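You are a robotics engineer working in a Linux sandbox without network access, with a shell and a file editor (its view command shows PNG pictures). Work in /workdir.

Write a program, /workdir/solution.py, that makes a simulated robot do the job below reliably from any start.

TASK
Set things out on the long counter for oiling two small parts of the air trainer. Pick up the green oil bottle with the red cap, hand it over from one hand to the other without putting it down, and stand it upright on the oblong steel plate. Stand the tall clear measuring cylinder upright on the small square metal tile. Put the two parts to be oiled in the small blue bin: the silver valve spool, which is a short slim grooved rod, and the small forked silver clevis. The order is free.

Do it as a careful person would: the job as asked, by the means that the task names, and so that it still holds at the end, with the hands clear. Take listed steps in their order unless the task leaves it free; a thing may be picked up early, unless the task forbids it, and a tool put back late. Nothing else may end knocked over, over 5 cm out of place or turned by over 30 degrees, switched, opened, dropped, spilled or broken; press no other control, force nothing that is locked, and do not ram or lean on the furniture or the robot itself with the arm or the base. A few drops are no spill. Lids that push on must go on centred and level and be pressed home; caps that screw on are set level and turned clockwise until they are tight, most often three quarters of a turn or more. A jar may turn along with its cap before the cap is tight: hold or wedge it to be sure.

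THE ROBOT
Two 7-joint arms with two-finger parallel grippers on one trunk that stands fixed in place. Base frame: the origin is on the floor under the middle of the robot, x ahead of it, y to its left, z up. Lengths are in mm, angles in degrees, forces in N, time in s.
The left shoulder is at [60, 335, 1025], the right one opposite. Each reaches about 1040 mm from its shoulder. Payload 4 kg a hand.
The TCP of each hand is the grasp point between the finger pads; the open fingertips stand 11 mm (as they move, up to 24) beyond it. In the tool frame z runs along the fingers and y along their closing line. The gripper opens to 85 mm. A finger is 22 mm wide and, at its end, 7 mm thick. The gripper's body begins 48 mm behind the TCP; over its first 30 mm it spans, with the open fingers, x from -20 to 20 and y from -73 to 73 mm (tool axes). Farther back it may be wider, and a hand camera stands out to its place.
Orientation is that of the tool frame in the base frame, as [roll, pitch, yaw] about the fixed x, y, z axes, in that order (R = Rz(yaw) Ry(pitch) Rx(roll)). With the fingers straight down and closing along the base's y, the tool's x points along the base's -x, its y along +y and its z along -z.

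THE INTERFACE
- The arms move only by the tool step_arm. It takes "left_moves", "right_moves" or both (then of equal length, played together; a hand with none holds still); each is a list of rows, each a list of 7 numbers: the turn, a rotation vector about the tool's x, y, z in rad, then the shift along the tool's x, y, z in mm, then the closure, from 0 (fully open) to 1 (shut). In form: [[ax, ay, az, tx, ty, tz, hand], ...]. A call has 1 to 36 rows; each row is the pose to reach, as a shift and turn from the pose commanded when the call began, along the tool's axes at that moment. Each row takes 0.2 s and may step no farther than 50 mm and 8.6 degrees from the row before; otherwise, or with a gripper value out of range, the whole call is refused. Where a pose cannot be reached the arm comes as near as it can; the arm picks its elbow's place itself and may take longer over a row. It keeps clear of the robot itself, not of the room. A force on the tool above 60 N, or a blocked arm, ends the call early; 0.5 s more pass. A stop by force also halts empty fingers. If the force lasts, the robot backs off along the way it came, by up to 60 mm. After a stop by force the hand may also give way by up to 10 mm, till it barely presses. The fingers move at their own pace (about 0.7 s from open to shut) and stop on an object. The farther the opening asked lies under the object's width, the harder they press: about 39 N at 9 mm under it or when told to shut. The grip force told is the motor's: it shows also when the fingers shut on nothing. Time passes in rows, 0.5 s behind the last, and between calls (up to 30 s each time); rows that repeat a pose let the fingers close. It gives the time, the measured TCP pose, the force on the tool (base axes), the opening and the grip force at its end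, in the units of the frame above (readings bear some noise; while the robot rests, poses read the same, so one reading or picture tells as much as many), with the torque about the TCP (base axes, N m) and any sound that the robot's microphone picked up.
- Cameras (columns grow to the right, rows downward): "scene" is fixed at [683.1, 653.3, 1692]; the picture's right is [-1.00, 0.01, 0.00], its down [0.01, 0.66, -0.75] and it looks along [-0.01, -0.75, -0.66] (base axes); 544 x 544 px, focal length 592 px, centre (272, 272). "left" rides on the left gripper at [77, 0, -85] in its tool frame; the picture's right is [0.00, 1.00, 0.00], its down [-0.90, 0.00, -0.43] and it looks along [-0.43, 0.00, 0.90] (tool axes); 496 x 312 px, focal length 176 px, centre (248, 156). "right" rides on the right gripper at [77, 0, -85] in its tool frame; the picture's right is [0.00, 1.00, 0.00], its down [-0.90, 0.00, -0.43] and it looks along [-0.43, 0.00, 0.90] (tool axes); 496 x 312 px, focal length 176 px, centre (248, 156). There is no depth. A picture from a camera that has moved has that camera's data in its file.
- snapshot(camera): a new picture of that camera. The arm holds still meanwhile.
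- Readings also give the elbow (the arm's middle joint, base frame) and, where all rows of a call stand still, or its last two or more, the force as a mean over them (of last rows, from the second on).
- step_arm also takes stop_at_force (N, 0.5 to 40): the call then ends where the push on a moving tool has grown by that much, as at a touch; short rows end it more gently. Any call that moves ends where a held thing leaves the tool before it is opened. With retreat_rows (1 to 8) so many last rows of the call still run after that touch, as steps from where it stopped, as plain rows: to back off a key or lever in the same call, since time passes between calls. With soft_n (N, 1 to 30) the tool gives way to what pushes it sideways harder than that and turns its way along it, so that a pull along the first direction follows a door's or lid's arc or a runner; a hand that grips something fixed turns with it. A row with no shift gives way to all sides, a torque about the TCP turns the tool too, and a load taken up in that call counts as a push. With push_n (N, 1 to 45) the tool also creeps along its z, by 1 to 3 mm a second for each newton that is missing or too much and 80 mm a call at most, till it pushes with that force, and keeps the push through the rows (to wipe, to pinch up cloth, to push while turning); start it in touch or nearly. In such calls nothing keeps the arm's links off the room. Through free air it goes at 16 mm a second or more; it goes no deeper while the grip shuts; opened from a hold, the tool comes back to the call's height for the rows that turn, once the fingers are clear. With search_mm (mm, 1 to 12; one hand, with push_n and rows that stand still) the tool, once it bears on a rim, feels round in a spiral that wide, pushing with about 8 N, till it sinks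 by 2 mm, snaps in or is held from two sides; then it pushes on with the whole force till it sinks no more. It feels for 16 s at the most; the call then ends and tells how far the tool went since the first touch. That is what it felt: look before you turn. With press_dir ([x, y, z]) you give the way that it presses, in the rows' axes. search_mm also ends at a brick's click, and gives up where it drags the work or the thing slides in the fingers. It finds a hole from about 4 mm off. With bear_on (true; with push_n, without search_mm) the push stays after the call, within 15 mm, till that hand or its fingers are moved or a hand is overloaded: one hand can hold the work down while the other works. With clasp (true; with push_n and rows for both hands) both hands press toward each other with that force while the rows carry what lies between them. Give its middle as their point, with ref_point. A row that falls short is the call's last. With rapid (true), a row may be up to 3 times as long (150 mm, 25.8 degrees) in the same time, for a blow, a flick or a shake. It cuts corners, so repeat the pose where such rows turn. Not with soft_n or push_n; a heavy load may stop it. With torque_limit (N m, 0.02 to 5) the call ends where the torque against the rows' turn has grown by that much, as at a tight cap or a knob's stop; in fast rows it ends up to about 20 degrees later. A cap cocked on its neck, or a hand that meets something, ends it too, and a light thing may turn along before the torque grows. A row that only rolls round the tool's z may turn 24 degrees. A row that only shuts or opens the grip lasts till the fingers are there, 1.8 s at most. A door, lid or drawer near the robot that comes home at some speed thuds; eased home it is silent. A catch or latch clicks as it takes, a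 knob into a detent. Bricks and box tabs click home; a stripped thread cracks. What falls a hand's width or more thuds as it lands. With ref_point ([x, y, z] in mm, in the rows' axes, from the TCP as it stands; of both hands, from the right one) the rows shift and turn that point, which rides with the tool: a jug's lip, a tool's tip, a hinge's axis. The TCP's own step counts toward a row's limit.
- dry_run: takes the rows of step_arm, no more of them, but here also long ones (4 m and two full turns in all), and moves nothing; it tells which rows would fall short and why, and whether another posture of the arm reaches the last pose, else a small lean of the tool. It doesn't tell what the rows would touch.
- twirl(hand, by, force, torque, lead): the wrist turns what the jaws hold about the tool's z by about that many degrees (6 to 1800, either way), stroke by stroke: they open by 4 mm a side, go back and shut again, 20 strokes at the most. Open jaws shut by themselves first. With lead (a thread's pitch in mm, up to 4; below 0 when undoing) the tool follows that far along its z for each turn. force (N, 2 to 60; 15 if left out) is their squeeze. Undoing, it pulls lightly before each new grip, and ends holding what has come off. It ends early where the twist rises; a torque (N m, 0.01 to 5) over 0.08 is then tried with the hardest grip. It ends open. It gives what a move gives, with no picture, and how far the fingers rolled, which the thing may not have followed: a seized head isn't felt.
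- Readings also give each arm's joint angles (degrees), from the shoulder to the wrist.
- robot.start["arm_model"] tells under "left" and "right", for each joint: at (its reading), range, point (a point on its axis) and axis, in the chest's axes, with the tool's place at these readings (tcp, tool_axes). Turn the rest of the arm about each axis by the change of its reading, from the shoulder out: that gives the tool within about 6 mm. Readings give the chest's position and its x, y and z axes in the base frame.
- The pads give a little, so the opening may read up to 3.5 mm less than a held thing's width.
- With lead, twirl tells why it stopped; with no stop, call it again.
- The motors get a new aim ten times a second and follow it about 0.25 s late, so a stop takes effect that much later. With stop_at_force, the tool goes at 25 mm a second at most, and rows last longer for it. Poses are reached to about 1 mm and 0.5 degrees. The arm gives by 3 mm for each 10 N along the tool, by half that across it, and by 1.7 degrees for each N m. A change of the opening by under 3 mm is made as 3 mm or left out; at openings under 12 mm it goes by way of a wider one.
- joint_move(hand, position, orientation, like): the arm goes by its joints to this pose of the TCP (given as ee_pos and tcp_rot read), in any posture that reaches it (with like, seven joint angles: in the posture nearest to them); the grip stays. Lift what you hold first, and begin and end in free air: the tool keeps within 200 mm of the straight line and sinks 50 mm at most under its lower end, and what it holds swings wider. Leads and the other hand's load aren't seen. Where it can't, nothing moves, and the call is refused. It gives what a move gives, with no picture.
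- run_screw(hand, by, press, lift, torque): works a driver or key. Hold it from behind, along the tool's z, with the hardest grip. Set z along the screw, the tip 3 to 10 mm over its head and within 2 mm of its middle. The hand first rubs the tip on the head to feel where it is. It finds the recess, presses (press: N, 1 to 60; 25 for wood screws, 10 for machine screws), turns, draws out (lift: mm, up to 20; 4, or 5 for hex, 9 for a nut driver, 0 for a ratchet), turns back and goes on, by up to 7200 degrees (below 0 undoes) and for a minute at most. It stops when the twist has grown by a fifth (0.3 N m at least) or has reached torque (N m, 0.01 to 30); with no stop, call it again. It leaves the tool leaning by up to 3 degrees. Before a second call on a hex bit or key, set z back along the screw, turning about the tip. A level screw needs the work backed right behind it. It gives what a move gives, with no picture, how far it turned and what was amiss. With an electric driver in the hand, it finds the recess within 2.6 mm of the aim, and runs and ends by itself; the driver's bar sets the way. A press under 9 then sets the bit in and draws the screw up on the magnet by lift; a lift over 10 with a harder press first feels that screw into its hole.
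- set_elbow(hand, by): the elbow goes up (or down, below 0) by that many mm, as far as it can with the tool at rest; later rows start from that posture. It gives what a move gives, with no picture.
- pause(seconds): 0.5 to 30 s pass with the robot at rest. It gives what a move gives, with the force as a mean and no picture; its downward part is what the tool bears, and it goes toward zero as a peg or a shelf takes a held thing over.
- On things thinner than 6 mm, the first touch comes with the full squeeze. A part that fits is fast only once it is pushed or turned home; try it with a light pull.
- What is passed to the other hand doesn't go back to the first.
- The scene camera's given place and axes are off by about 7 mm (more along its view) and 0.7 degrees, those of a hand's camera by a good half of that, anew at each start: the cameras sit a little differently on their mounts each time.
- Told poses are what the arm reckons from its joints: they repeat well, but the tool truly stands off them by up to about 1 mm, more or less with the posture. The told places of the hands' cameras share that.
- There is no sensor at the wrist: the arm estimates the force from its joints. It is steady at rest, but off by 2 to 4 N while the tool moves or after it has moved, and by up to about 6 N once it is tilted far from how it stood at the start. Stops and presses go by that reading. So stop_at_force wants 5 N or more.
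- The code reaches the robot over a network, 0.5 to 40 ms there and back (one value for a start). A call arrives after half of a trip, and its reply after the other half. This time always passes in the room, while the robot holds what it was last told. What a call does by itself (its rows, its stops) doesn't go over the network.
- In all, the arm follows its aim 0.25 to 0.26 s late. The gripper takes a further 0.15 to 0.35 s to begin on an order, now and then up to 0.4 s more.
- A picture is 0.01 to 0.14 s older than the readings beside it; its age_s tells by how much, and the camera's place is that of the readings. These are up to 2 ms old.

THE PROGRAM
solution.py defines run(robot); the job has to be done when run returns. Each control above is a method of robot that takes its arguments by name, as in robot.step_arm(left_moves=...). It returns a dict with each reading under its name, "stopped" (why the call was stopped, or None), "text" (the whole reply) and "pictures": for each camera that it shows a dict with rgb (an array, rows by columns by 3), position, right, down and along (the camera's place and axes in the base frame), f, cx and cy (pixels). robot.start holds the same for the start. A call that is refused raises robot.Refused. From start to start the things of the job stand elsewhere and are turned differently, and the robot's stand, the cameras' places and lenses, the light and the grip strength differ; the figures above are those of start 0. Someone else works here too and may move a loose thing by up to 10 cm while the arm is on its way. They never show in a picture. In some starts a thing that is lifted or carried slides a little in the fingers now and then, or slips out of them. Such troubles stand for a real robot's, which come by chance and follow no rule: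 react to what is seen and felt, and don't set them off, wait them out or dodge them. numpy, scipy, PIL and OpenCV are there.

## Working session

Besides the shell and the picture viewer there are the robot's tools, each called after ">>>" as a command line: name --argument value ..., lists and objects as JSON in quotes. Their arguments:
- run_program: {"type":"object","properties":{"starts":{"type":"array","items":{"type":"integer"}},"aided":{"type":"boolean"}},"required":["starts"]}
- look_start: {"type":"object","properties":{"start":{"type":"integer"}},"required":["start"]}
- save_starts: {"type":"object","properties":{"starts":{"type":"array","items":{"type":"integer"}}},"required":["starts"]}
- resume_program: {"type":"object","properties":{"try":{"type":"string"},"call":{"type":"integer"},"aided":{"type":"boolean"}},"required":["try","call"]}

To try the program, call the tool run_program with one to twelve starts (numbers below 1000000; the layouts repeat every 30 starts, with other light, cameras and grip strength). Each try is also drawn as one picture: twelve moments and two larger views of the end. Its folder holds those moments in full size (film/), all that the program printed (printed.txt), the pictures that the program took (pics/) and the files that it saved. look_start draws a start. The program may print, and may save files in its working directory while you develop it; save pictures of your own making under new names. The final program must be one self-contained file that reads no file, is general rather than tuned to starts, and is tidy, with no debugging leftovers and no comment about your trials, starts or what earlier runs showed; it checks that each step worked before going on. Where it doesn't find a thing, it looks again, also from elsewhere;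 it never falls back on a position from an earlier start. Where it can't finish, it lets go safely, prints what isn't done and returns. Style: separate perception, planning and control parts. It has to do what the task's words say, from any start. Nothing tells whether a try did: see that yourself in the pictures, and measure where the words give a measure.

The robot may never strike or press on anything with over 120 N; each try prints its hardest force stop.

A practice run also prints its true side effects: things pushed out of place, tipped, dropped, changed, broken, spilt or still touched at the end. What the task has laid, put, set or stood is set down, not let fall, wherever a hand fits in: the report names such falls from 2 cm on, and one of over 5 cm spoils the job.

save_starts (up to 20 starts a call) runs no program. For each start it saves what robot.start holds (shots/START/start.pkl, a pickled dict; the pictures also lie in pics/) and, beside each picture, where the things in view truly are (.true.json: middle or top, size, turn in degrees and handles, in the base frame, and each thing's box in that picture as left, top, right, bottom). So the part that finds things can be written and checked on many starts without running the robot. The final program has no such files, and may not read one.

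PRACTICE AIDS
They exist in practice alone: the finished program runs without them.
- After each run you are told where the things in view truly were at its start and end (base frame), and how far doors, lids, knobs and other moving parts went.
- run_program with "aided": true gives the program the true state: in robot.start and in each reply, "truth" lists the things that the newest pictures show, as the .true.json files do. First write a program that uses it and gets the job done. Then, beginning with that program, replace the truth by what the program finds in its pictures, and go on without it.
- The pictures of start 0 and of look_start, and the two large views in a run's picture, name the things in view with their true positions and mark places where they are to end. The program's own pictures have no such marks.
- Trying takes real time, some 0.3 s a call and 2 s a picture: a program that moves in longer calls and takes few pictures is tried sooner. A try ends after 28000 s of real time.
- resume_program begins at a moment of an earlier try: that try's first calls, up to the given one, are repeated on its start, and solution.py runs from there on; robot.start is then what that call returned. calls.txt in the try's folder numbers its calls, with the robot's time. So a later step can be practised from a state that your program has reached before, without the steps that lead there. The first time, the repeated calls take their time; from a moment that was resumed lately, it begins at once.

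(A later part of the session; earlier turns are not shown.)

View /workdir/runs/052_start257/film.png

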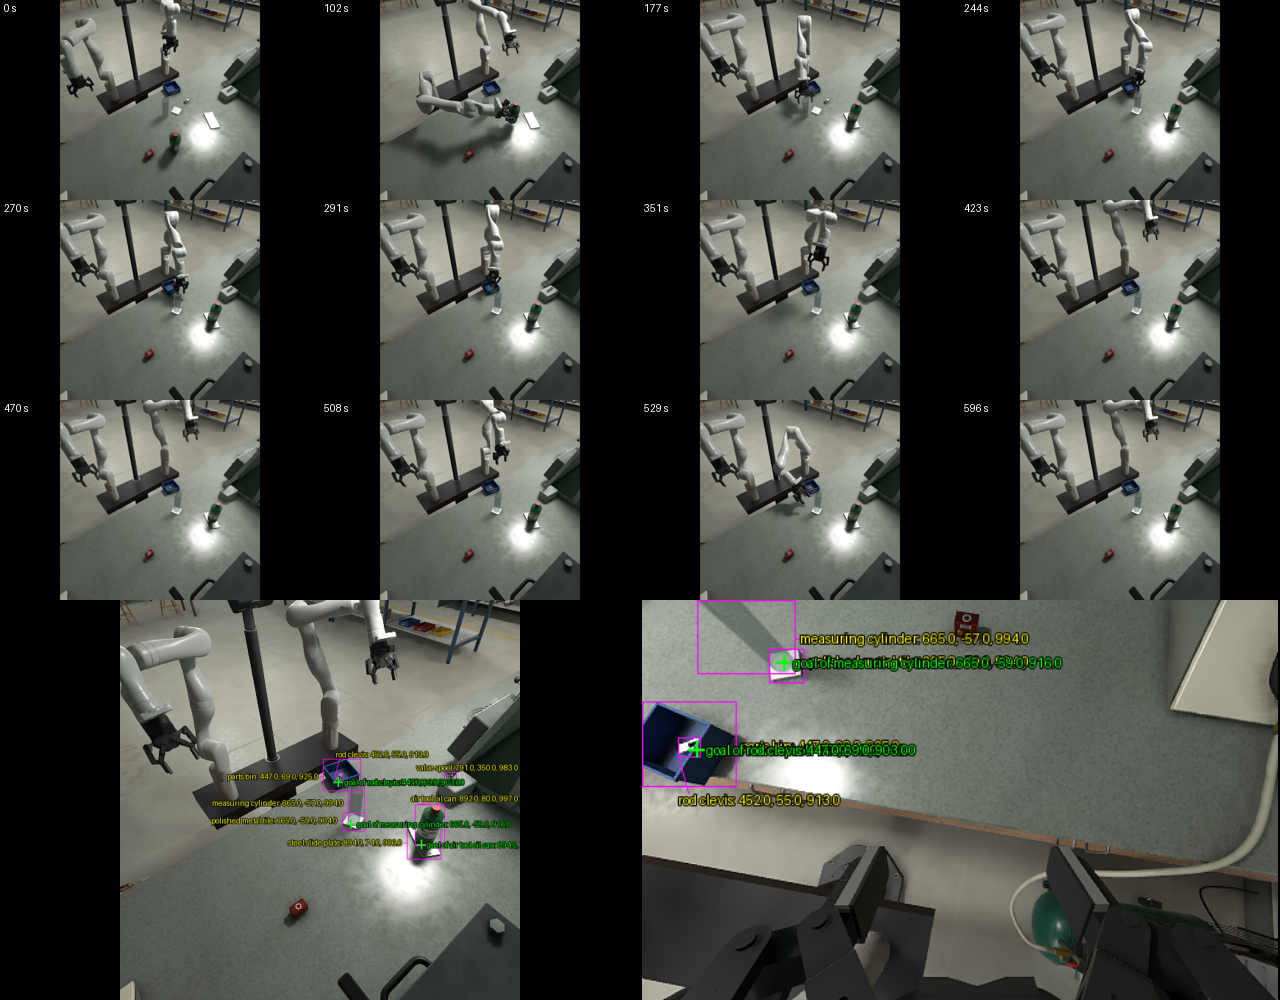

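```bash
cd /workdir; sed -n 290,420p runs/052_start257/calls.txt | cut -c1-200; ls runs/052_start257/pics | wc -l; ls runs/052_start257/pics | tail -150 | grep png | tr '\n' ' '
```

```text
290 326.3 s step_arm
291 327.8 s step_arm
292 330.8 s step_arm
293 330.8 s snapshot
294 330.8 s snapshot
295 330.8 s snapshot
296 334.5 s joint_move
297 338.5 s joint_move
298 340.0 s step_arm
299 345.1 s joint_move
300 345.1 s snapshot
301 347.0 s joint_move
302 347.0 s snapshot
303 350.5 s joint_move
304 350.5 s snapshot
305 353.9 s joint_move
306 353.9 s snapshot
307 357.1 s joint_move
308 357.1 s snapshot
309 359.2 s joint_move
310 359.2 s snapshot
311 362.8 s joint_move
312 362.8 s snapshot
313 366.0 s joint_move
314 366.0 s snapshot
315 366.0 s snapshot
316 396.0 s snapshot
317 396.0 s snapshot
318 396.1 s snapshot
319 401.9 s joint_move
320 402.0 s snapshot
321 403.7 s joint_move
322 403.7 s snapshot
323 407.2 s joint_move
324 407.2 s snapshot
325 410.6 s joint_move
326 410.6 s snapshot
327 413.7 s joint_move
328 413.7 s snapshot
329 415.9 s joint_move
330 415.9 s snapshot
331 419.5 s joint_move
332 419.5 s snapshot
333 422.6 s joint_move
334 422.6 s snapshot
335 422.6 s snapshot
336 428.1 s step_arm
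337 431.2 s joint_move
338 431.2 s snapshot
339 431.2 s snapshot
340 431.2 s snapshot
341 434.0 s joint_move
342 434.0 s snapshot
343 434.0 s snapshot
344 434.0 s snapshot
345 435.5 s snapshot
346 435.5 s snapshot
347 435.6 s snapshot
348 469.9 s joint_move
349 469.9 s snapshot
350 469.9 s snapshot
351 469.9 s snapshot
352 475.8 s joint_move
353 475.8 s snapshot
354 477.7 s joint_move
355 477.7 s snapshot
356 481.2 s joint_move
357 481.2 s snapshot
358 484.6 s joint_move
359 484.6 s snapshot
360 485.9 s step_arm
361 489.0 s joint_move
362 489.0 s snapshot
363 491.1 s joint_move
364 491.1 s snapshot
365 494.8 s joint_move
366 494.8 s snapshot
367 497.9 s joint_move
368 497.9 s snapshot
369 497.9 s snapshot
370 503.3 s step_arm
371 507.6 s joint_move
372 507.6 s snapshot
373 507.6 s snapshot
374 507.6 s snapshot
375 512.5 s joint_move
376 512.5 s snapshot
377 512.6 s snapshot
378 512.6 s snapshot
379 515.8 s joint_move
380 515.8 s snapshot
381 515.8 s snapshot
382 515.8 s snapshot
383 519.9 s step_arm
384 520.0 s snapshot
385 520.0 s snapshot
386 520.0 s snapshot
387 523.2 s step_arm
388 524.3 s step_arm
389 525.6 s step_arm
390 527.1 s step_arm
391 529.0 s step_arm
392 529.0 s snapshot
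393 529.0 s snapshot
394 529.0 s snapshot
395 534.2 s joint_move
396 538.6 s joint_move
397 539.9 s step_arm
398 545.0 s joint_move
399 545.0 s snapshot
400 546.9 s joint_move
401 546.9 s snapshot
402 550.4 s joint_move
403 550.4 s snapshot
404 553.8 s joint_move
405 553.8 s snapshot
406 556.9 s joint_move
407 556.9 s snapshot
408 559.0 s joint_move
409 559.0 s snapshot
410 562.6 s joint_move
411 562.6 s snapshot
412 565.8 s joint_move
413 565.8 s snapshot
414 565.8 s snapshot
415 595.8 s snapshot
416 595.9 s snapshot
417 595.9 s snapshot
528
297_scene.png 298_left.png 299_right.png 303_scene.png 304_left.png 305_right.png 310_left.png 312_left.png 315_left.png 317_left.png 319_right.png 321_right.png 323_right.png 325_right.png 326_scene.png 327_scene.png 328_left.png 329_right.png 331_left.png 333_left.png 335_left.png 337_left.png 339_right.png 341_right.png 344_right.png 346_right.png 347_scene.png 350_scene.png 351_left.png 352_right.png 354_scene.png 355_left.png 356_right.png 357_scene.png 358_left.png 359_right.png 362_scene.png 363_left.png 364_right.png 366_left.png 368_left.png 370_left.png 372_left.png 375_right.png 377_right.png 380_right.png 382_right.png 383_scene.png 386_scene.png 387_left.png 388_right.png 390_scene.png 391_left.png 392_right.png 394_scene.png 395_left.png 396_right.png 398_scene.png 399_left.png 400_right.png 406_scene.png 407_left.png 408_right.png 413_left.png 415_left.png 417_left.png 419_left.png 422_right.png 424_right.png 426_right.png 428_right.png 429_scene.png 430_scene.png 431_left.png 432_right.png 
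```

```bash
cd /workdir; cat dev/parts/15_search.py; cat dev/parts/00_head.py
```

```text
# --------------------------------------------------------------------------
# Perception: finding things
# --------------------------------------------------------------------------

SHORT_OUTLINE = 60.0
CANDIDATES = 8
BATCH = 600
SHORTLISTS = dict.fromkeys(SIZES, 1500) | dict.fromkeys(("supply", "plate", "tile"), 9000)
SURE = {"bottle": 0.28, "bin": 0.3, "valve": 0.2, "supply": 0.3, "plate": 0.35, "tile": 0.28,
        "spool": 0.15, "clevis": 0.3, "cylinder": 0.17}


@dataclass
class Fit:
    """A pose of a thing, how well it matches, and how many pixels of its outline are in view."""

    thing: Thing = None
    score: float = 0.0
    shown: float = 0.0

    def __bool__(self):
        return self.thing is not None

    @property
    def sure(self):
        return bool(self) and self.score > SURE[self.thing.name]

    @property
    def weight(self):
        """The score, marked down where few pixels speak for it."""
        return self.score * self.shown / (self.shown + 5 * SHORT_OUTLINE)


def mouth_of(box):
    """The inner corners of the bin's rim."""
    return box.centre + (box.top - box.centre[2]) * UP + 1.35 * BIN_INSIDE * level(box.yaw + np.arange(45, 360, 90))


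class Matcher:
    """Rates poses of one thing on a support by how well its outline and its colour show in some views."""

    def __init__(self, guess, views, things, support):
        self.guess, self.shape, self.views, self.support = guess, shape_of(guess), views, support
        self.name = name = guess.name
        self.fine, self.coarse = [], []
        hiding = [thing for other, thing in things.items()
                  if other not in (name, support) and not (other == "cylinder" and name == "tile")]
        for view in views:
            free = np.float32(view.free & ~view.cover(outline_points(thing, view) for thing in hiding))
            if support == "bin":
                free *= view.cover([mouth_of(things["bin"])])
            fault = 1 - view.tints[..., TINTS[name]].max(-1) if name in TINTS else view.tints.max(-1)
            pixels_per_mm = view.f / length(guess.centre - view.position)
            scale = 1 if pixels_per_mm < 0.75 else 2 if pixels_per_mm < 1.6 else 4
            for maps, (edges, stir) in ((self.fine, view.edges(max(scale // 2, 1))), (self.coarse, view.edges(scale))):
                maps.append([np.dstack([edges * free[..., None], free]), np.dstack([fault * free, stir * free, free])])
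            self.coarse[-1][0] = blur(self.coarse[-1][0], 1.3 * scale)

    def evidence(self, view, edges, looks, centres, axes):
        """For each pose: edges found on the outline, its length in view, and the looks within and round it."""
        frames = frames_of(self.shape, centres, axes, view)
        turn, shift = np.float32(view.axes.T @ frames), np.float32((centres - view.position) @ view.axes)[..., None]
        points, steps, seen = self.shape.outline(-(shift * turn).sum(1))
        x, y, z = (turn @ points + shift).transpose(1, 0, 2)
        dx, dy, dz = (turn @ steps).transpose(1, 0, 2)
        z = np.maximum(z, 1e-3)
        dx, dy = (dx - x * dz / z) * view.f / z, (dy - y * dz / z) * view.f / z
        plus, cross, free = sample(edges, *view.pixels(x, y, z)).transpose(2, 0, 1)
        squared = dx * dx + dy * dy + 1e-9
        weight = seen * np.minimum(np.sqrt(squared), 8)
        found = (weight * (plus * (dy * dy - dx * dx) - 2 * cross * dx * dy) / squared).sum(1)
        shown = (weight * free).sum(1)
        trust = np.clip((shown / (weight.sum(1) + 1e-9) - 0.2) / 0.5, 0, 1)
        within, around = (sample(looks, *view.pixels(*(turn @ np.float32(marks) + shift).transpose(1, 0, 2))).sum(1)
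                          for marks in (self.shape.core, self.shape.halo))
        return trust[:, None] * np.column_stack([found, shown, within, around])

    def cues(self, centres, axes, maps):
        """For each pose: the share of its outline that shows, its length, wrong colour, stir within and round it."""
        sums = np.zeros((len(centres), 8))
        for view, (edges, looks) in zip(self.views, maps):
            *pixels, depth = view.project(centres)
            reach = view.middle + 0.4 * max(SIZES[self.name]) * view.f / np.maximum(depth, 1)[:, None]
            rows = np.flatnonzero((abs(np.transpose(pixels) - view.middle) < reach).all(-1) & (depth > 1))
            for i in range(0, len(rows), BATCH):
                batch = rows[i:i + BATCH]
                sums[batch] += self.evidence(view, edges, looks, centres[batch], axes[batch])
        found, shown, fault, within, inner, _, around, outer = sums.T
        fault = (fault + 0.5 * (self.name in TINTS)) / (inner + 0.5)
        within, around = (within + 0.1) / (inner + 0.5), (around + 0.1) / (outer + 0.5)
        return found / (shown + SHORT_OUTLINE), shown, fault, within, around

    def rate(self, centres, axes, maps):
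        """Each pose's score, and the length of its outline that is in view."""
        scores, shown, fault, within, around = self.cues(centres, axes, maps)
        if self.support == "bin":
            return scores * (1 - fault ** 2) * np.clip(2 * within, 0, 1.3), shown
        if self.support == "supply":  # its edges run close round a part and mark it down
            scores *= 1.25
        if self.name in PARTS:
            return scores * (1 - around) * np.clip(2 * (within - around) + 0.3, 0.1, 2), shown
        if self.name in ("plate", "tile", "cylinder") and self.support != "hand":
            scores *= 1 - within
        return scores * (1 - fault ** 2), shown

    def fit(self, thing):
        scores, shown = self.rate(thing.centre[None], thing.axis[None], self.fine)
        return Fit(thing, scores[0], shown[0])

    def shown_within(self, distance, thing):
        """The length of a thing's outline in the views that were taken from within a distance."""
        return sum(self.evidence(view, *maps, thing.centre[None], thing.axis[None])[0, 1]
                   for view, maps in zip(self.views, self.fine) if length(view.position - thing.centre) < distance)

    def occupied(self, thing):
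        """Whether a small part's place is as busy as it is with the part there, even if its outline is faint."""
        return self.name in PARTS and self.cues(thing.centre[None], thing.axis[None], self.fine)[3][0] > 0.5

    def outlined(self, thing):
        """Whether a thing's outline shows plainly, however it looks within."""
        return self.cues(thing.centre[None], thing.axis[None], self.fine)[0][0] > 0.35

    def refine(self, centre, axis, shifts=np.eye(3)[:2], hinge=UP):
        """Climbs to the best pose nearby, shifting along two directions and turning about a third."""
        turn = np.degrees(5.0 / max(SIZES[self.name])) * (axis @ hinge < 0.9)
        moves = grid((0, -1, 1), (0, -1, 1), (0, -1, 1) if turn else (0,)).reshape(-1, 3)
        for maps, step in ((self.coarse, 1), (self.fine, 0.4), (self.fine, 0.15)):
            for _ in range(5):
                centres = centre + 2.5 * step * moves[:, :2] @ shifts
                axes = turn_about(hinge, turn * step * moves[:, 2]) @ axis
                scores, shown = self.rate(centres, axes, maps)
                best = scores.argmax()
                centre, axis = centres[best], axes[best]
                if best == 0:
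                    break
        return Fit(replace(self.guess, centre=centre, axis=axis), scores[best], shown[best])

    def busiest(self, places):
        """The places round which most edges of the right colour lie."""
        total = 0
        for view, (_, looks) in zip(self.views, self.coarse):
            *pixels, depth = view.project(np.resize(places, (len(places) // 1000 + 1, 1000, 3)))
            spread = np.clip(0.3 * max(SIZES[self.name]) * view.f / max(np.median(depth), 300), 1, 15)
            fault, stir, free = looks.transpose(2, 0, 1)
            total += sample(blur(np.dstack([stir * (1 - fault), free]), spread), *pixels).reshape(-1, 2)
        return places[np.argsort(-(total[:, 0] / (total[:, 1] + 0.3))[:len(places)])[:SHORTLISTS[self.name]]]

    def search(self, places):
        """The best fits with the thing's middle near any of the places."""
        axes = UP[None]
        if not self.guess.standing:
            axes = level(np.arange(0, PERIODS.get(self.name, 180), np.degrees(13.0 / max(SIZES[self.name]))))
            places = self.busiest(places) if len(places) > SHORTLISTS[self.name] else places
        scores = self.rate(np.repeat(places, len(axes), 0), np.tile(axes, (len(places), 1)), self.coarse)[0]
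        scores = scores.reshape(len(places), -1)
        fits = []
        while len(fits) < CANDIDATES and scores.max() > 0.01:
            i, j = np.unravel_index(scores.argmax(), scores.shape)
            fits.append(self.refine(places[i], axes[j]))
            scores[length(places - places[i]) < 12] = 0
        return fits


def postures(name):
    """A thing as it usually rests, and then as it may have landed after a fall."""
    flat = Thing(name, np.zeros(3), level(0.0))
    if name in PROFILES:
        return [replace(flat, axis=UP), flat]
    return [flat, replace(flat, on_end=True)] if name == "clevis" else [flat]


def search(guess, views, things, reach=np.inf):
    """Fits of a thing in the posture of a guess, at all free places of the counter and of what it may rest on."""
    name, size = guess.name, guess.size
    step = 4.0 if max(size) < 100 or name == "cylinder" else 6.0
    area = grid(*(np.arange(*span, step) for span in WORK_AREA), [COUNTER]).reshape(-1, 3)
    if "supply" in things:
        area = area[(area[:, 0] < TRAINER_FRONT + 40) | (area[:, 1] < trainer_side(things))]
    area = area[length((area - guess.centre)[:, :2]) < reach]
    gaps = {other: thing.gap_to(area) for other, thing in things.items()
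            if other != name and (thing.foot < COUNTER + 2 or (thing.standing and name in PARTS))}
    fits = []
    for support in ("counter", *(other for other in SUPPORTS.get(name, ()) if other in gaps and not guess.lying)):
        allowed = np.ones(len(area), bool)
        for other, gap in gaps.items():
            allowed &= gap < 0 if other == support else gap > 0.3 * min(size[:2])
        if allowed.any():
            places = area[allowed]
            places[:, 2] = (things[support].seat if support in things else COUNTER) + size[2] / 2
            fits += Matcher(replace(guess, centre=places.mean(0)), views, things, support).search(places)
    return fits


"""Sets out the oil bottle, the measuring cylinder, the valve spool and the clevis.

Lengths are in mm and angles in degrees, in the base frame. A hand's pose is
[x, y, z, heading, pitch]: the fingers point along the heading, pitched below
the horizontal, and their closing line is level.
"""

from collections import namedtuple
from contextlib import suppress
from copy import copy
from dataclasses import dataclass, replace
from functools import cached_property
from itertools import combinations, permutations, product

import cv2
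import numpy as np
from scipy.optimize import least_squares
from scipy.sparse.csgraph import dijkstra
from scipy.spatial.transform import Rotation

# --------------------------------------------------------------------------
# The things and the robot
# --------------------------------------------------------------------------

COUNTER = 900.0
WORK_AREA = ((404, 1080), (-780, 440))
TRAINER_FRONT = 580.0
TRAINER_GAP = 92.0
BIN_FLOOR = 3.0
BIN_INSIDE = 52.5
FULL_OPENING = 85.0
HANDS = ("left", "right")
OTHER = {"left": "right", "right": "left"}
UP = np.array([0.0, 0.0, 1.0])

SIZES = {  # in the order in which they are looked for, the plainest first
    "bottle": (68, 68, 170),
    "bin": (120, 120, 50),
    "valve": (52, 36, 36),
    "supply": (126, 80, 75),
    "plate": (140, 70, 12),
    "tile": (64, 64, 9),
    "clevis": (51, 20, 20),
    "spool": (70, 16, 16),
    "cylinder": (50, 50, 170),
}
PROFILES = {  # (height, radius) of the two vessels
    "bottle": ((0, 34), (136, 34), (153, 14.3), (170, 14.3)),
    "cylinder": ((0, 22.7), (170, 25)),
}
PARTS = ("clevis", "spool")
WEIGHTS = {"bottle": 4.5, "cylinder": 1.5, "clevis": 1.0, "spool": 1.0}
GOALS = {"bottle": "plate", "cylinder": "tile", "clevis": "bin", "spool": "bin"}
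SUPPORTS = {name: ("supply", "bin", "plate", "tile") for name in PARTS} | {name: ("plate", "tile") for name in PROFILES}


def level(heading):
    """The horizontal unit vector of a heading."""
    h = np.radians(heading)
    return np.stack([np.cos(h), np.sin(h), np.zeros_like(h)], -1)


def heading_of(vector):
    return np.degrees(np.arctan2(vector[..., 1], vector[..., 0]))


def wrap(angle, period=360.0):
    return (angle + period / 2) % period - period / 2


def length(vectors):
    return np.linalg.norm(vectors, axis=-1)


def unit(vectors):
    return vectors / np.maximum(length(vectors), 1e-9)[..., None]


def grid(*ranges):
    return np.stack(np.meshgrid(*ranges, indexing="ij"), -1)


def turn_about(axis, degrees):
    k = np.cross(np.eye(3), axis)
    angle = np.radians(degrees)[..., None, None]
    return np.eye(3) + np.sin(angle) * k + (1 - np.cos(angle)) * (k @ k)


def tool_axes(heading, pitch):
    """The tool's axes as columns, with the camera on the upper side."""
    p = np.radians(pitch)[..., None]
    x = level(heading) * np.sin(p) + UP * np.cos(p)
    z = level(heading) * np.cos(p) - UP * np.sin(p)
    return np.stack([x, np.cross(z, x), z], -1)


def pose_of(position, axes):
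    angles = heading_of(axes[..., 1]) + 90, np.degrees(np.arctan2(-axes[..., 2, 2], axes[..., 2, 0]))
    return np.concatenate([position, np.stack([wrap(angles[0]), angles[1]], -1)], -1)


def pose_change(start, goal):
    return np.concatenate([(goal - start)[..., :3], wrap((goal - start)[..., 3:])], -1)


def radius_at(name, height):
    return np.interp(height, *zip(*PROFILES[name]))


@dataclass
class Thing:
    """A thing by its middle and its long axis.

    A vessel's axis points to its top; that of a part that stands on end lies across it.
    """

    name: str
    centre: np.ndarray
    axis: np.ndarray
    on_end: bool = False

    @property
    def yaw(self):
        return heading_of(self.axis)

    @property
    def standing(self):
        return self.name in PROFILES and self.axis[2] > 0.7

    @property
    def lying(self):
        return self.name in PROFILES and not self.standing

    @property
    def size(self):
        size = np.array(SIZES[self.name], float)
        return size[::-1] if self.lying or self.on_end else size

    @property
    def foot(self):
        return self.centre[2] - self.size[2] / 2

    @property
    def top(self):
        return self.centre[2] + self.size[2] / 2

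    @property
    def seat(self):
        """The height at which other things rest on it or in it."""
        return self.foot + BIN_FLOOR if self.name == "bin" else self.top

    def gap_to(self, places):
        """How far places lie outside its outline, seen from above."""
        offsets = (places - self.centre) @ turn_about(UP, self.yaw)
        if self.standing:
            return length(offsets[..., :2]) - self.size[0] / 2
        outside = abs(offsets[..., :2]) - self.size[:2] / 2
        return length(np.maximum(outside, 0)) + np.minimum(outside.max(-1), 0)


def upright(name, place, surface):
    """A vessel standing at a place on a surface of the given height."""
    return Thing(name, np.array([place[0], place[1], surface + SIZES[name][2] / 2]), UP)


def come_to_rest(thing, surface):
    """A thing as it rests on a surface once it is let go."""
    axis = UP if thing.name in PROFILES else level(thing.yaw)
    return replace(upright(thing.name, thing.centre, surface), axis=axis)


def support_of(thing, things):
    for name in SUPPORTS.get(thing.name, ()):
        if name in things and things[name].gap_to(thing.centre) < 0 and abs(things[name].seat - thing.foot) < 5:
            return name
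    return "counter"


def trainer_side(things):
    """The trainer stands to the left of the supply box."""
    return things["supply"].centre[1] + TRAINER_GAP if "supply" in things else 300.0
```

```bash
cd /workdir; cat dev/parts/10_perception.py; cat dev/strip.py dev/tcps.py dev/probe.py dev/resume241.py
```

```text
# --------------------------------------------------------------------------
# Perception: pictures and the cameras' true places
# --------------------------------------------------------------------------

CAMERAS = ("scene", *HANDS)
MOUNT_SPREAD = np.array([(7, 7, 12, 0.7, 0.7, 0.7)] + [(4, 4, 4, 0.4, 0.4, 0.4)] * 2)
OPPONENT_COLOURS = np.float32([(1, 1, 1), (1.5, 0, -1.5), (-0.75, 1.5, -0.75)]) / 3
MAP_STEP = 2.0
PATCH = 22


def blur(image, sigma):
    return cv2.GaussianBlur(image, (0, 0), sigma)


def sample(image, columns, rows):
    """The image's values at tables of pixels; zero outside it."""
    return cv2.remap(image, np.float32(columns), np.float32(rows), cv2.INTER_LINEAR)


class View:
    """A picture with its camera and the robot's balls at that time."""

    def __init__(self, camera, picture, balls):
        self.camera = camera
        self.rgb = np.float32(picture["rgb"])
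        self.f = float(picture["f"])
        self.middle = np.float32([picture["cx"], picture["cy"]]) - 0.5
        self.told = np.array(picture["position"]), np.array([picture[k] for k in ("right", "down", "along")]).T
        self.position, self.axes = self.told
        self.balls = balls
        self.edge_maps = {}

    def remount(self, error):
        """Corrects the told place by a shift and a turn in the camera's own axes."""
        position, axes = self.told
        self.position = position + axes @ error[:3]
        self.axes = axes @ Rotation.from_rotvec(np.radians(error[3:])).as_matrix()
        vars(self).pop("free", None)

    def pixels(self, x, y, z):
        """Columns and rows of points in the camera's axes; those behind it fall outside the picture."""
        scale = self.f / np.maximum(z, 1e-3)
        return np.clip(x * scale + self.middle[0], -5000, 5000), np.clip(y * scale + self.middle[1], -5000, 5000)

    def project(self, points):
        """Columns, rows and depths of points in the base frame."""
        x, y, z = np.moveaxis((points - self.position) @ self.axes, -1, 0)
        return *self.pixels(x, y, z), z

    def on_counter(self, columns, rows):
        rays = np.stack([columns - self.middle[0], rows - self.middle[1], 0 * rows + self.f], -1) @ self.axes.T
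        return self.position + rays * (COUNTER - self.position[2]) / rays[..., 2:]

    def cover(self, groups):
        """The pixels that lie within or just round the hull of any group of points."""
        mask = np.zeros(self.rgb.shape[:2], np.uint8)
        for points in groups:
            columns, rows, depth = self.project(points)
            if (depth > 2).sum() > 2:
                corners = np.int32(np.stack([columns, rows], -1)[depth > 2].round())
                cv2.fillConvexPoly(mask, cv2.convexHull(corners), 1)
        return cv2.dilate(mask, cv2.getStructuringElement(cv2.MORPH_ELLIPSE, (7, 7))) > 0

    @cached_property
    def free(self):
        """The pixels that the robot leaves free."""
        rays = self.balls[:, :3] - self.position
        side = unit(np.cross(rays, self.axes[:, 0] + 1e-3))
        rings = level(np.arange(0, 360, 30))[:, :2] @ np.stack([side, np.cross(unit(rays), side)], 1)
        rings = self.balls[:, None, :3] + 1.05 * self.balls[:, None, 3:] * rings
        ahead = (self.project(rings)[2].min(1) > 2) & (length(rays) > 1.5 * self.balls[:, 3])
        return np.pad(~self.cover(rings[ahead])[2:-2, 2:-2], 2)

    def masked_like(self, other):
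        """This view without the pixels that the robot covers in another of the same camera."""
        view = copy(self)
        view.free = self.free & other.free
        return view

    def without_outlines(self, things):
        """This view without the pixels along the outlines of things."""
        view = copy(self)
        for thing in things:
            hull = np.uint8(self.cover([outline_points(thing, self)]))
            view.free = view.free & (hull == cv2.erode(hull, np.ones((13, 13), np.uint8)))
        return view

    @cached_property
    def grey(self):
        return np.log(self.rgb.mean(-1) + 8)

    @cached_property
    def tints(self):
        """For red, green and blue, how plainly each pixel has that colour."""
        image = np.log(blur(self.rgb, 0.7) + 12)
        pale = self.free & (np.ptp(image, axis=-1) < 0.35)
        image -= np.median(image[pale], 0) if pale.any() else 0
        others = np.stack([np.roll(image, shift, -1) for shift in (1, 2)])
        lead = image - 0.75 * others.max(0) - 0.25 * others.min(0)
        return np.clip((lead - 0.1) / 0.15, 0, 1)

    def edges(self, scale):
        """Each pixel's edge as a vector of twice its angle, and how busy it is there from 0 to 1."""
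        if scale not in self.edge_maps:
            image = np.log(self.rgb + 20) @ OPPONENT_COLOURS.T
            dy, dx = np.gradient(blur(image, 0.6 * scale) - blur(image, 3.5 * scale), axis=(0, 1))
            some = self.free[::3, ::3] | (self.free.mean() < 0.01)
            noise = np.median((dx * dx + dy * dy)[::3, ::3][some], 0)
            gain = 1 / (noise + 0.2 * noise[0] + 1e-8)
            energy, plus, cross = (dx * dx + dy * dy) @ gain, (dx * dx - dy * dy) @ gain, 2 * dx * dy @ gain
            usual = np.median(energy[::3, ::3][some]) + 1e-6
            around = 0.4 * energy + 0.8 * blur(energy, 1.5 * scale) + 1.5 * usual
            near = blur(energy, 0.8 * scale)
            self.edge_maps[scale] = np.dstack([plus / around, cross / around]), near / (near + 12 * usual)
        return self.edge_maps[scale]


def grain_map(view, places):
    """The counter's fine grain at a grid of places, and where the view shows it."""
    *pixels, depth = view.project(places)
    grey = sample(view.grey, *pixels)
    shown = (sample(np.float32(view.free), *pixels) > 0.99) & (depth < 3.2 * view.f)
    grain = blur(grey, 0.9) - blur(grey, 3.0)
    usual = np.median(abs(grain[shown])) if shown.any() else 1.0
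    return grain * shown * (blur(grain * grain, 2.0) < (4 * usual) ** 2), shown


def grain_matches(first, second, places, reach):
    """Pairs of places at which two maps show the same patch of grain."""
    both = cv2.blur(np.float32(first[1] & second[1]), (2 * PATCH, 2 * PATCH))
    padded, edge = np.pad(second[0], reach), PATCH + 2 * reach
    for i, j in product(*(range(PATCH + 4, count - PATCH, PATCH + 12) for count in both.shape)):
        if both[i, j] < 0.85:
            continue
        fits = cv2.matchTemplate(padded[i - PATCH:i + edge, j - PATCH:j + edge],
                                 first[0][i - PATCH:i + PATCH, j - PATCH:j + PATCH], cv2.TM_CCORR_NORMED)
        u, v = np.unravel_index(fits.argmax(), fits.shape)
        if fits[u, v] > 0.35 and 0 < min(u, v) and max(u, v) < 2 * reach:
            lines = fits[u - 1:u + 2, v], fits[u, v - 1:v + 2]
            du, dv = ((c - a) / (4 * b - 2 * a - 2 * c + 1e-9) for a, b, c in lines)
            yield places[i, j], places[i, j] + MAP_STEP * np.array([u + du - reach, v + dv - reach, 0])


def calibrate(views):
    """The errors of the cameras' mounts that make all views agree about the counter's grain."""
    places = grid(*(np.arange(*span, MAP_STEP) for span in WORK_AREA), [COUNTER])[:, :, 0]

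    def remount(scaled):
        errors = dict(zip(CAMERAS, scaled.reshape(-1, 6) * MOUNT_SPREAD))
        for view in views:
            view.remount(errors[view.camera])
        return errors

    def misfit(scaled):
        remount(scaled)
        return np.concatenate([scaled] + [(a.on_counter(*p) - b.on_counter(*q)).ravel() for a, p, b, q in pairs])

    scaled = np.zeros(MOUNT_SPREAD.size)
    for reach, tolerance in ((55, 15.0), (10, 3.0), (4, 1.0)):
        remount(scaled)
        pairs = []
        for (a, first), (b, second) in combinations([(view, grain_map(view, places)) for view in views], 2):
            found = np.array(list(grain_matches(first, second, places, reach)))
            if len(found):
                pairs.append((a, a.project(found[:, 0])[:2], b, b.project(found[:, 1])[:2]))
        scaled = least_squares(misfit, scaled, loss="cauchy", f_scale=tolerance).x
    return remount(scaled)


# --------------------------------------------------------------------------
# Perception: the things' outlines
# --------------------------------------------------------------------------

HALO = 14.0


def halo_round(long, wide):
    """Points a little way off a rectangle."""
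    ring = level(np.arange(0, 360, 22.5))
    return (ring / abs(ring).max(-1, keepdims=True) * (long / 2, wide / 2, 0) + HALO * ring).T


def square(half):
    corners = half * np.array([(1, 1), (-1, 1), (-1, -1), (1, -1)])
    return list(zip(corners, np.roll(corners, 1, 0)))


class Block:
    """The edges of a box that lies level, with more lines (from, to) on its top."""

    faces_the_eye = False

    def __init__(self, size, spacing, lines=()):
        half = np.array(size) / 2
        edges = [(np.array([*a, half[2]]), np.array([*b, half[2]]), UP, UP) for a, b in lines]
        for (i, j, k), s, t in product(((0, 1, 2), (1, 2, 0), (2, 0, 1)), (-1, 1), (-1, 1)):
            along, first, second = np.eye(3)[[i, j, k]] * np.array([[1], [s], [t]])
            if size[i] > 15:
                edges.append((half * (first + second - along), half * (first + second + along), first, second))
        marks = []
        for a, b, first, second in edges:
            count = max(2, round(length(b - a) / spacing))
            marks += [(a + (b - a) * (n + 0.5) / count, (b - a) / count, first, second) for n in range(count)]
        self.points, self.steps, *self.faces = np.float32(marks).transpose(1, 2, 0)
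        self.core = (grid(np.linspace(-0.7, 0.7, 4), (-0.6, 0.6), [0.6]).reshape(-1, 3) * half).T
        self.halo = halo_round(*np.maximum(size[:2], size[2]))

    def outline(self, eyes):
        """For eyes in the shape's axes: points on its edges, their steps along them, and which are seen."""
        first, second = (eyes @ face > (self.points * face).sum(0) for face in self.faces)
        return self.points, self.steps, first | second


class Round:
    """The edges of a turned shape: sides (height, radius, height, radius), rings (height, radius, facing).

    Its core are places (height, offset from the axis) that lie well within its outline.
    """

    faces_the_eye = True

    def __init__(self, height, spacing, sides, rings, core):
        marks = []
        for (h0, r0, h1, r1), side in product(sides, (-1, 1)):
            count = max(2, round(np.hypot(h1 - h0, r1 - r0) / spacing))
            marks += [(h0 + (h1 - h0) * share - height / 2, r0 + (r1 - r0) * share,
                       (h1 - h0) / count, (r1 - r0) / count, side) for share in (np.arange(count) + 0.5) / count]
        self.sides = np.float32(marks).T
        marks = []
        for h, r, facing in rings:
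            count = max(12, round(2 * np.pi * r / spacing))
            marks += [(h - height / 2, r, 2 * np.pi * (n + 0.5) / count, 2 * np.pi * r / count, facing)
                      for n in range(count)]
        self.rings = np.float32(marks).T
        self.core = np.array([(h - height / 2, offset, 0) for h, offset in core]).T
        self.halo = halo_round(height, 2 * rings[0][1])

    def outline(self, eyes):
        """For eyes in the shape's axes: points on its edges, their steps along them, and which are seen."""
        rise, distance = eyes[:, :1], eyes[:, 2:] + 1e-3
        h, r, dh, dr, side = self.sides
        c = np.clip((r + dr / dh * (rise - h)) / distance, -1, 1)
        s = side * np.sqrt(1 - c * c)
        sides = h, r * s, r * c, dh, dr * s, dr * c, abs(c) < 1
        h, r, angle, step, facing = self.rings
        c, s = np.cos(angle), np.sin(angle)
        rings = h, r * s, r * c, 0 * h, step * c, -step * s, (distance * c > r) | (facing * (rise - h) > 0)
        marks = np.concatenate([np.stack(np.broadcast_arrays(*part), 1) for part in (sides, rings)], 2)
        return marks[:, :3], marks[:, 3:6], marks[:, 6] > 0


SHAPES = {
    "bottle": Round(170, 10, [(3, 34, 136, 34), (136, 34, 152, 15.5), (153, 14.3, 169, 14.3)],
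                    [(2, 33.7, -1), (45, 34.4, 0), (92, 34.4, 0), (136, 34, 1), (153, 14.3, 0), (169.5, 13.4, 1)],
                    [*product((12, 30, 146, 163), (-9, 9)), *product((102, 118, 134), (-27, -12, 12, 27))]),
    "cylinder": Round(170, 7, [(3, 22.8, 170, 24.8)], [(1.5, 23, 1), (170.3, 24.7, 1)],
                      product(range(25, 150, 20), [0])),
    "spool": Round(70, 4, [(0, 8, 17, 8), (17, 4.5, 28, 4.5), (28, 8, 42, 8), (42, 4.5, 53, 4.5), (53, 8, 70, 8)],
                   [(0, 8, -1), (17, 8, 1), (28, 8, -1), (42, 8, 1), (53, 8, -1), (70, 8, 1)],
                   product(range(4, 70, 9), [0])),
    "clevis": Block((50, 20, 20), 5, [((-4, -5.5), (25, -5.5)), ((-4, 5.5), (25, 5.5)), ((-4, -5.5), (-4, 5.5))]),
    "plate": Block((140, 70, 12), 12),
    "tile": Block((62, 62, 9), 6),
    "bin": Block((117, 117, 50), 16, square(BIN_INSIDE)),
    "supply": Block((122, 76, 75), 14),
    "valve": Block((52, 36, 36), 9),
}
CLEVIS_ON_END = Block((20, 20, 50), 5, [((-10, -5.5), (10, -5.5)), ((-10, 5.5), (10, 5.5))])
TINTS = {"valve": [0], "bottle": [0, 1], "bin": [2]}
PERIODS = {"bottle": 360, "cylinder": 360, "clevis": 360, "tile": 90, "bin": 90}


def shape_of(thing):
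    return CLEVIS_ON_END if thing.on_end else SHAPES[thing.name]


def frames_of(shape, centres, axes, view):
    """A shape's axes (as columns) at each pose; a round one turns its z toward the camera."""
    across = unit(np.cross(view.position - centres if shape.faces_the_eye else UP, axes))
    return np.stack([axes, across, np.cross(axes, across)], -1)


def outline_points(thing, view):
    shape = shape_of(thing)
    frame = frames_of(shape, thing.centre, thing.axis, view)
    points = shape.outline(((view.position - thing.centre) @ frame)[None])[0]
    return thing.centre + (frame @ points.reshape(3, -1)).T


import sys
from PIL import Image, ImageDraw
r=sys.argv[1]; ns=[int(a) for a in sys.argv[3:]]; cam=sys.argv[2]
off={'left':1,'right':2}[cam]
rows=[]
for n in ns:
    a=Image.open(f'/workdir/runs/{r}/pics/{n:03d}_scene.png').convert('RGB').resize((312,312))
    b=Image.open(f'/workdir/runs/{r}/pics/{n+off:03d}_{cam}.png').convert('RGB')
    t=Image.new('RGB',(312+496,312)); t.paste(a,(0,0)); t.paste(b,(312,0)); ImageDraw.Draw(t).text((4,4),str(n),fill=(255,255,0)); rows.append(t)
out=Image.new('RGB',(2*808,312*((len(rows)+1)//2)))
for i,t in enumerate(rows): out.paste(t,(808*(i%2),312*(i//2)))
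out.save('/workdir/dev/strip.png')
import sys,glob,json,os,numpy as np
r='/workdir/runs/'+sys.argv[1]
def tcp(p):
    c=json.load(open(p)); R,D,A=(np.array(c[k]) for k in('right','down','along'))
    x=-0.90*D-0.43*A; z=-0.43*D+0.90*A
    return [int(v) for v in (*(np.array(c['position'])-77*x+85*z),np.degrees(np.arctan2(z[1],z[0])),np.degrees(np.arcsin(-z[2]/np.linalg.norm(z))))]
for f in sorted(glob.glob(r+'/pics/*_scene.json')):
    n=int(os.path.basename(f).split('_')[0]); l,rr=f'{r}/pics/{n+1:03d}_left.json',f'{r}/pics/{n+2:03d}_right.json'
    if os.path.exists(l) and os.path.exists(rr): print(n,tcp(l),tcp(rr))
import pickle
def run(robot):
    s=robot.start
    print({k:s[k] for k in s if k.startswith('right_') or k in('t','stopped')})
    print(s.get('text','')[-300:])
    for cam in ('scene','right'):
        r=robot.snapshot(camera=cam)
        for t in r.get('truth',[]):
            if 'cylinder' in t['name'] or 'tile' in t['name']: print(cam,{k:v for k,v in t.items() if k!='box'})
import pickle,build,numpy as np
L=pickle.load(open('/workdir/runs/046_start241/log.pkl','rb')); lk=[l for l in pickle.load(open('/workdir/runs/046_start241/looks.pkl','rb')) if l['call']<=125][-1]
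def pl(x): return {k:pl(v) for k,v in x.items()} if isinstance(x,dict) else np.array(x).tolist()
things={n:(pl(t[1]),pl(t[2])) for n,t in lk['after'].items() if n!='cylinder'}
code='''s.world.first_places={n:t.centre for n,t in s.world.things.items()}; s.world.first_places['bottle']=np.zeros(3); s.world.first_places['cylinder']=np.zeros(3); s.giver='left'
g=vessel_grip('cylinder',95,32.); s.body.closure['right']=1-(g.width-SQUEEZE)/85; s.body.closure['left']=0.0
s.body.held['right']=g
try: s.insist('right',s.stand_on_goal,'right')
except Setback as e: print('Planning anew:',e); s.get_free(); s.look()
'''
R=dict(start=dict(arm_model=pl(L[0][2]['arm_model'])),keeper='right',laid=[],mounts=pl(lk['mounts']),things=things,code=code)
src=build.source(['90_truth.py']).replace('RESUME={}',f'RESUME={R!r}').replace("s.Refused=r.Refused;","s.Refused=r.Refused; s.start['pictures']=r.snapshot(camera='scene')['pictures'];").replace("    try: _do(s)\n","    try: pass\n")
open('/workdir/solution.py','w').write(src); print(things)
```

```bash
cd /workdir/dev; python3 tcps.py 052_start257 | tail -22; python3 strip.py 052_start257 left 290 294 297 303 350 354 357 386 390 398; ls ../runs/052_start257/pics | grep scene.png | tail -30 | tr '\n' ' '
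```

```text
255 [493, 61, 981, -47, 69] [350, -499, 1229, 10, 54]
259 [481, 61, 980, -49, 70] [350, -499, 1229, 10, 54]
263 [480, 60, 980, -49, 70] [350, -499, 1229, 10, 54]
267 [470, 61, 981, -51, 70] [350, -499, 1229, 10, 54]
271 [447, 60, 980, -58, 69] [350, -499, 1229, 10, 54]
277 [447, 60, 1007, -56, 69] [350, -499, 1229, 10, 54]
282 [734, 253, 1068, -22, 70] [350, -499, 1229, 10, 54]
286 [787, 368, 1075, -1, 69] [350, -499, 1229, 10, 54]
290 [802, 370, 1029, 3, 70] [350, -499, 1229, 10, 54]
297 [815, 369, 1009, 0, 70] [350, -499, 1229, 10, 54]
303 [761, 330, 1138, 10, 72] [350, -499, 1229, 10, 54]
327 [360, 379, 1229, -15, 54] [349, -499, 1230, 9, 54]
350 [360, 379, 1230, -15, 55] [577, -337, 1125, 20, 43]
354 [360, 379, 1230, -15, 55] [606, -197, 1049, 21, 42]
357 [360, 379, 1230, -15, 55] [606, -197, 1050, 21, 42]
362 [360, 379, 1230, -15, 55] [349, -499, 1230, 9, 54]
386 [437, 185, 1133, -7, 75] [350, -499, 1230, 10, 55]
390 [566, 17, 1034, 27, 52] [350, -499, 1230, 10, 55]
394 [574, -95, 986, 18, 41] [349, -499, 1230, 10, 55]
398 [610, -82, 953, 18, 42] [350, -499, 1230, 10, 55]
406 [574, -95, 986, 18, 42] [350, -499, 1230, 10, 55]
430 [360, 379, 1229, -15, 54] [349, -499, 1230, 10, 54]
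239_scene.png 243_scene.png 247_scene.png 251_scene.png 255_scene.png 259_scene.png 263_scene.png 267_scene.png 271_scene.png 277_scene.png 282_scene.png 286_scene.png 290_scene.png 297_scene.png 303_scene.png 326_scene.png 327_scene.png 347_scene.png 350_scene.png 354_scene.png 357_scene.png 362_scene.png 383_scene.png 386_scene.png 390_scene.png 394_scene.png 398_scene.png 406_scene.png 429_scene.png 430_scene.png Traceback (most recent call last):
  File "/workdir/dev/strip.py", line 7, in <module>
    a=Image.open(f'/workdir/runs/{r}/pics/{n:03d}_scene.png').convert('RGB').resize((312,312))
      ~~~~~~~~~~^^^^^^^^^^^^^^^^^^^^^^^^^^^^^^^^^^^^^^^^^^^^^
    fp = builtins.open(filename, "rb")
FileNotFoundError: [Errno 2] No such file or directory: '/workdir/runs/052_start257/pics/294_scene.png'
```

```bash
cd /workdir/dev; python3 strip.py 052_start257 left 277 282 286 290 297 303 327 386
```

```text
(no output)
```

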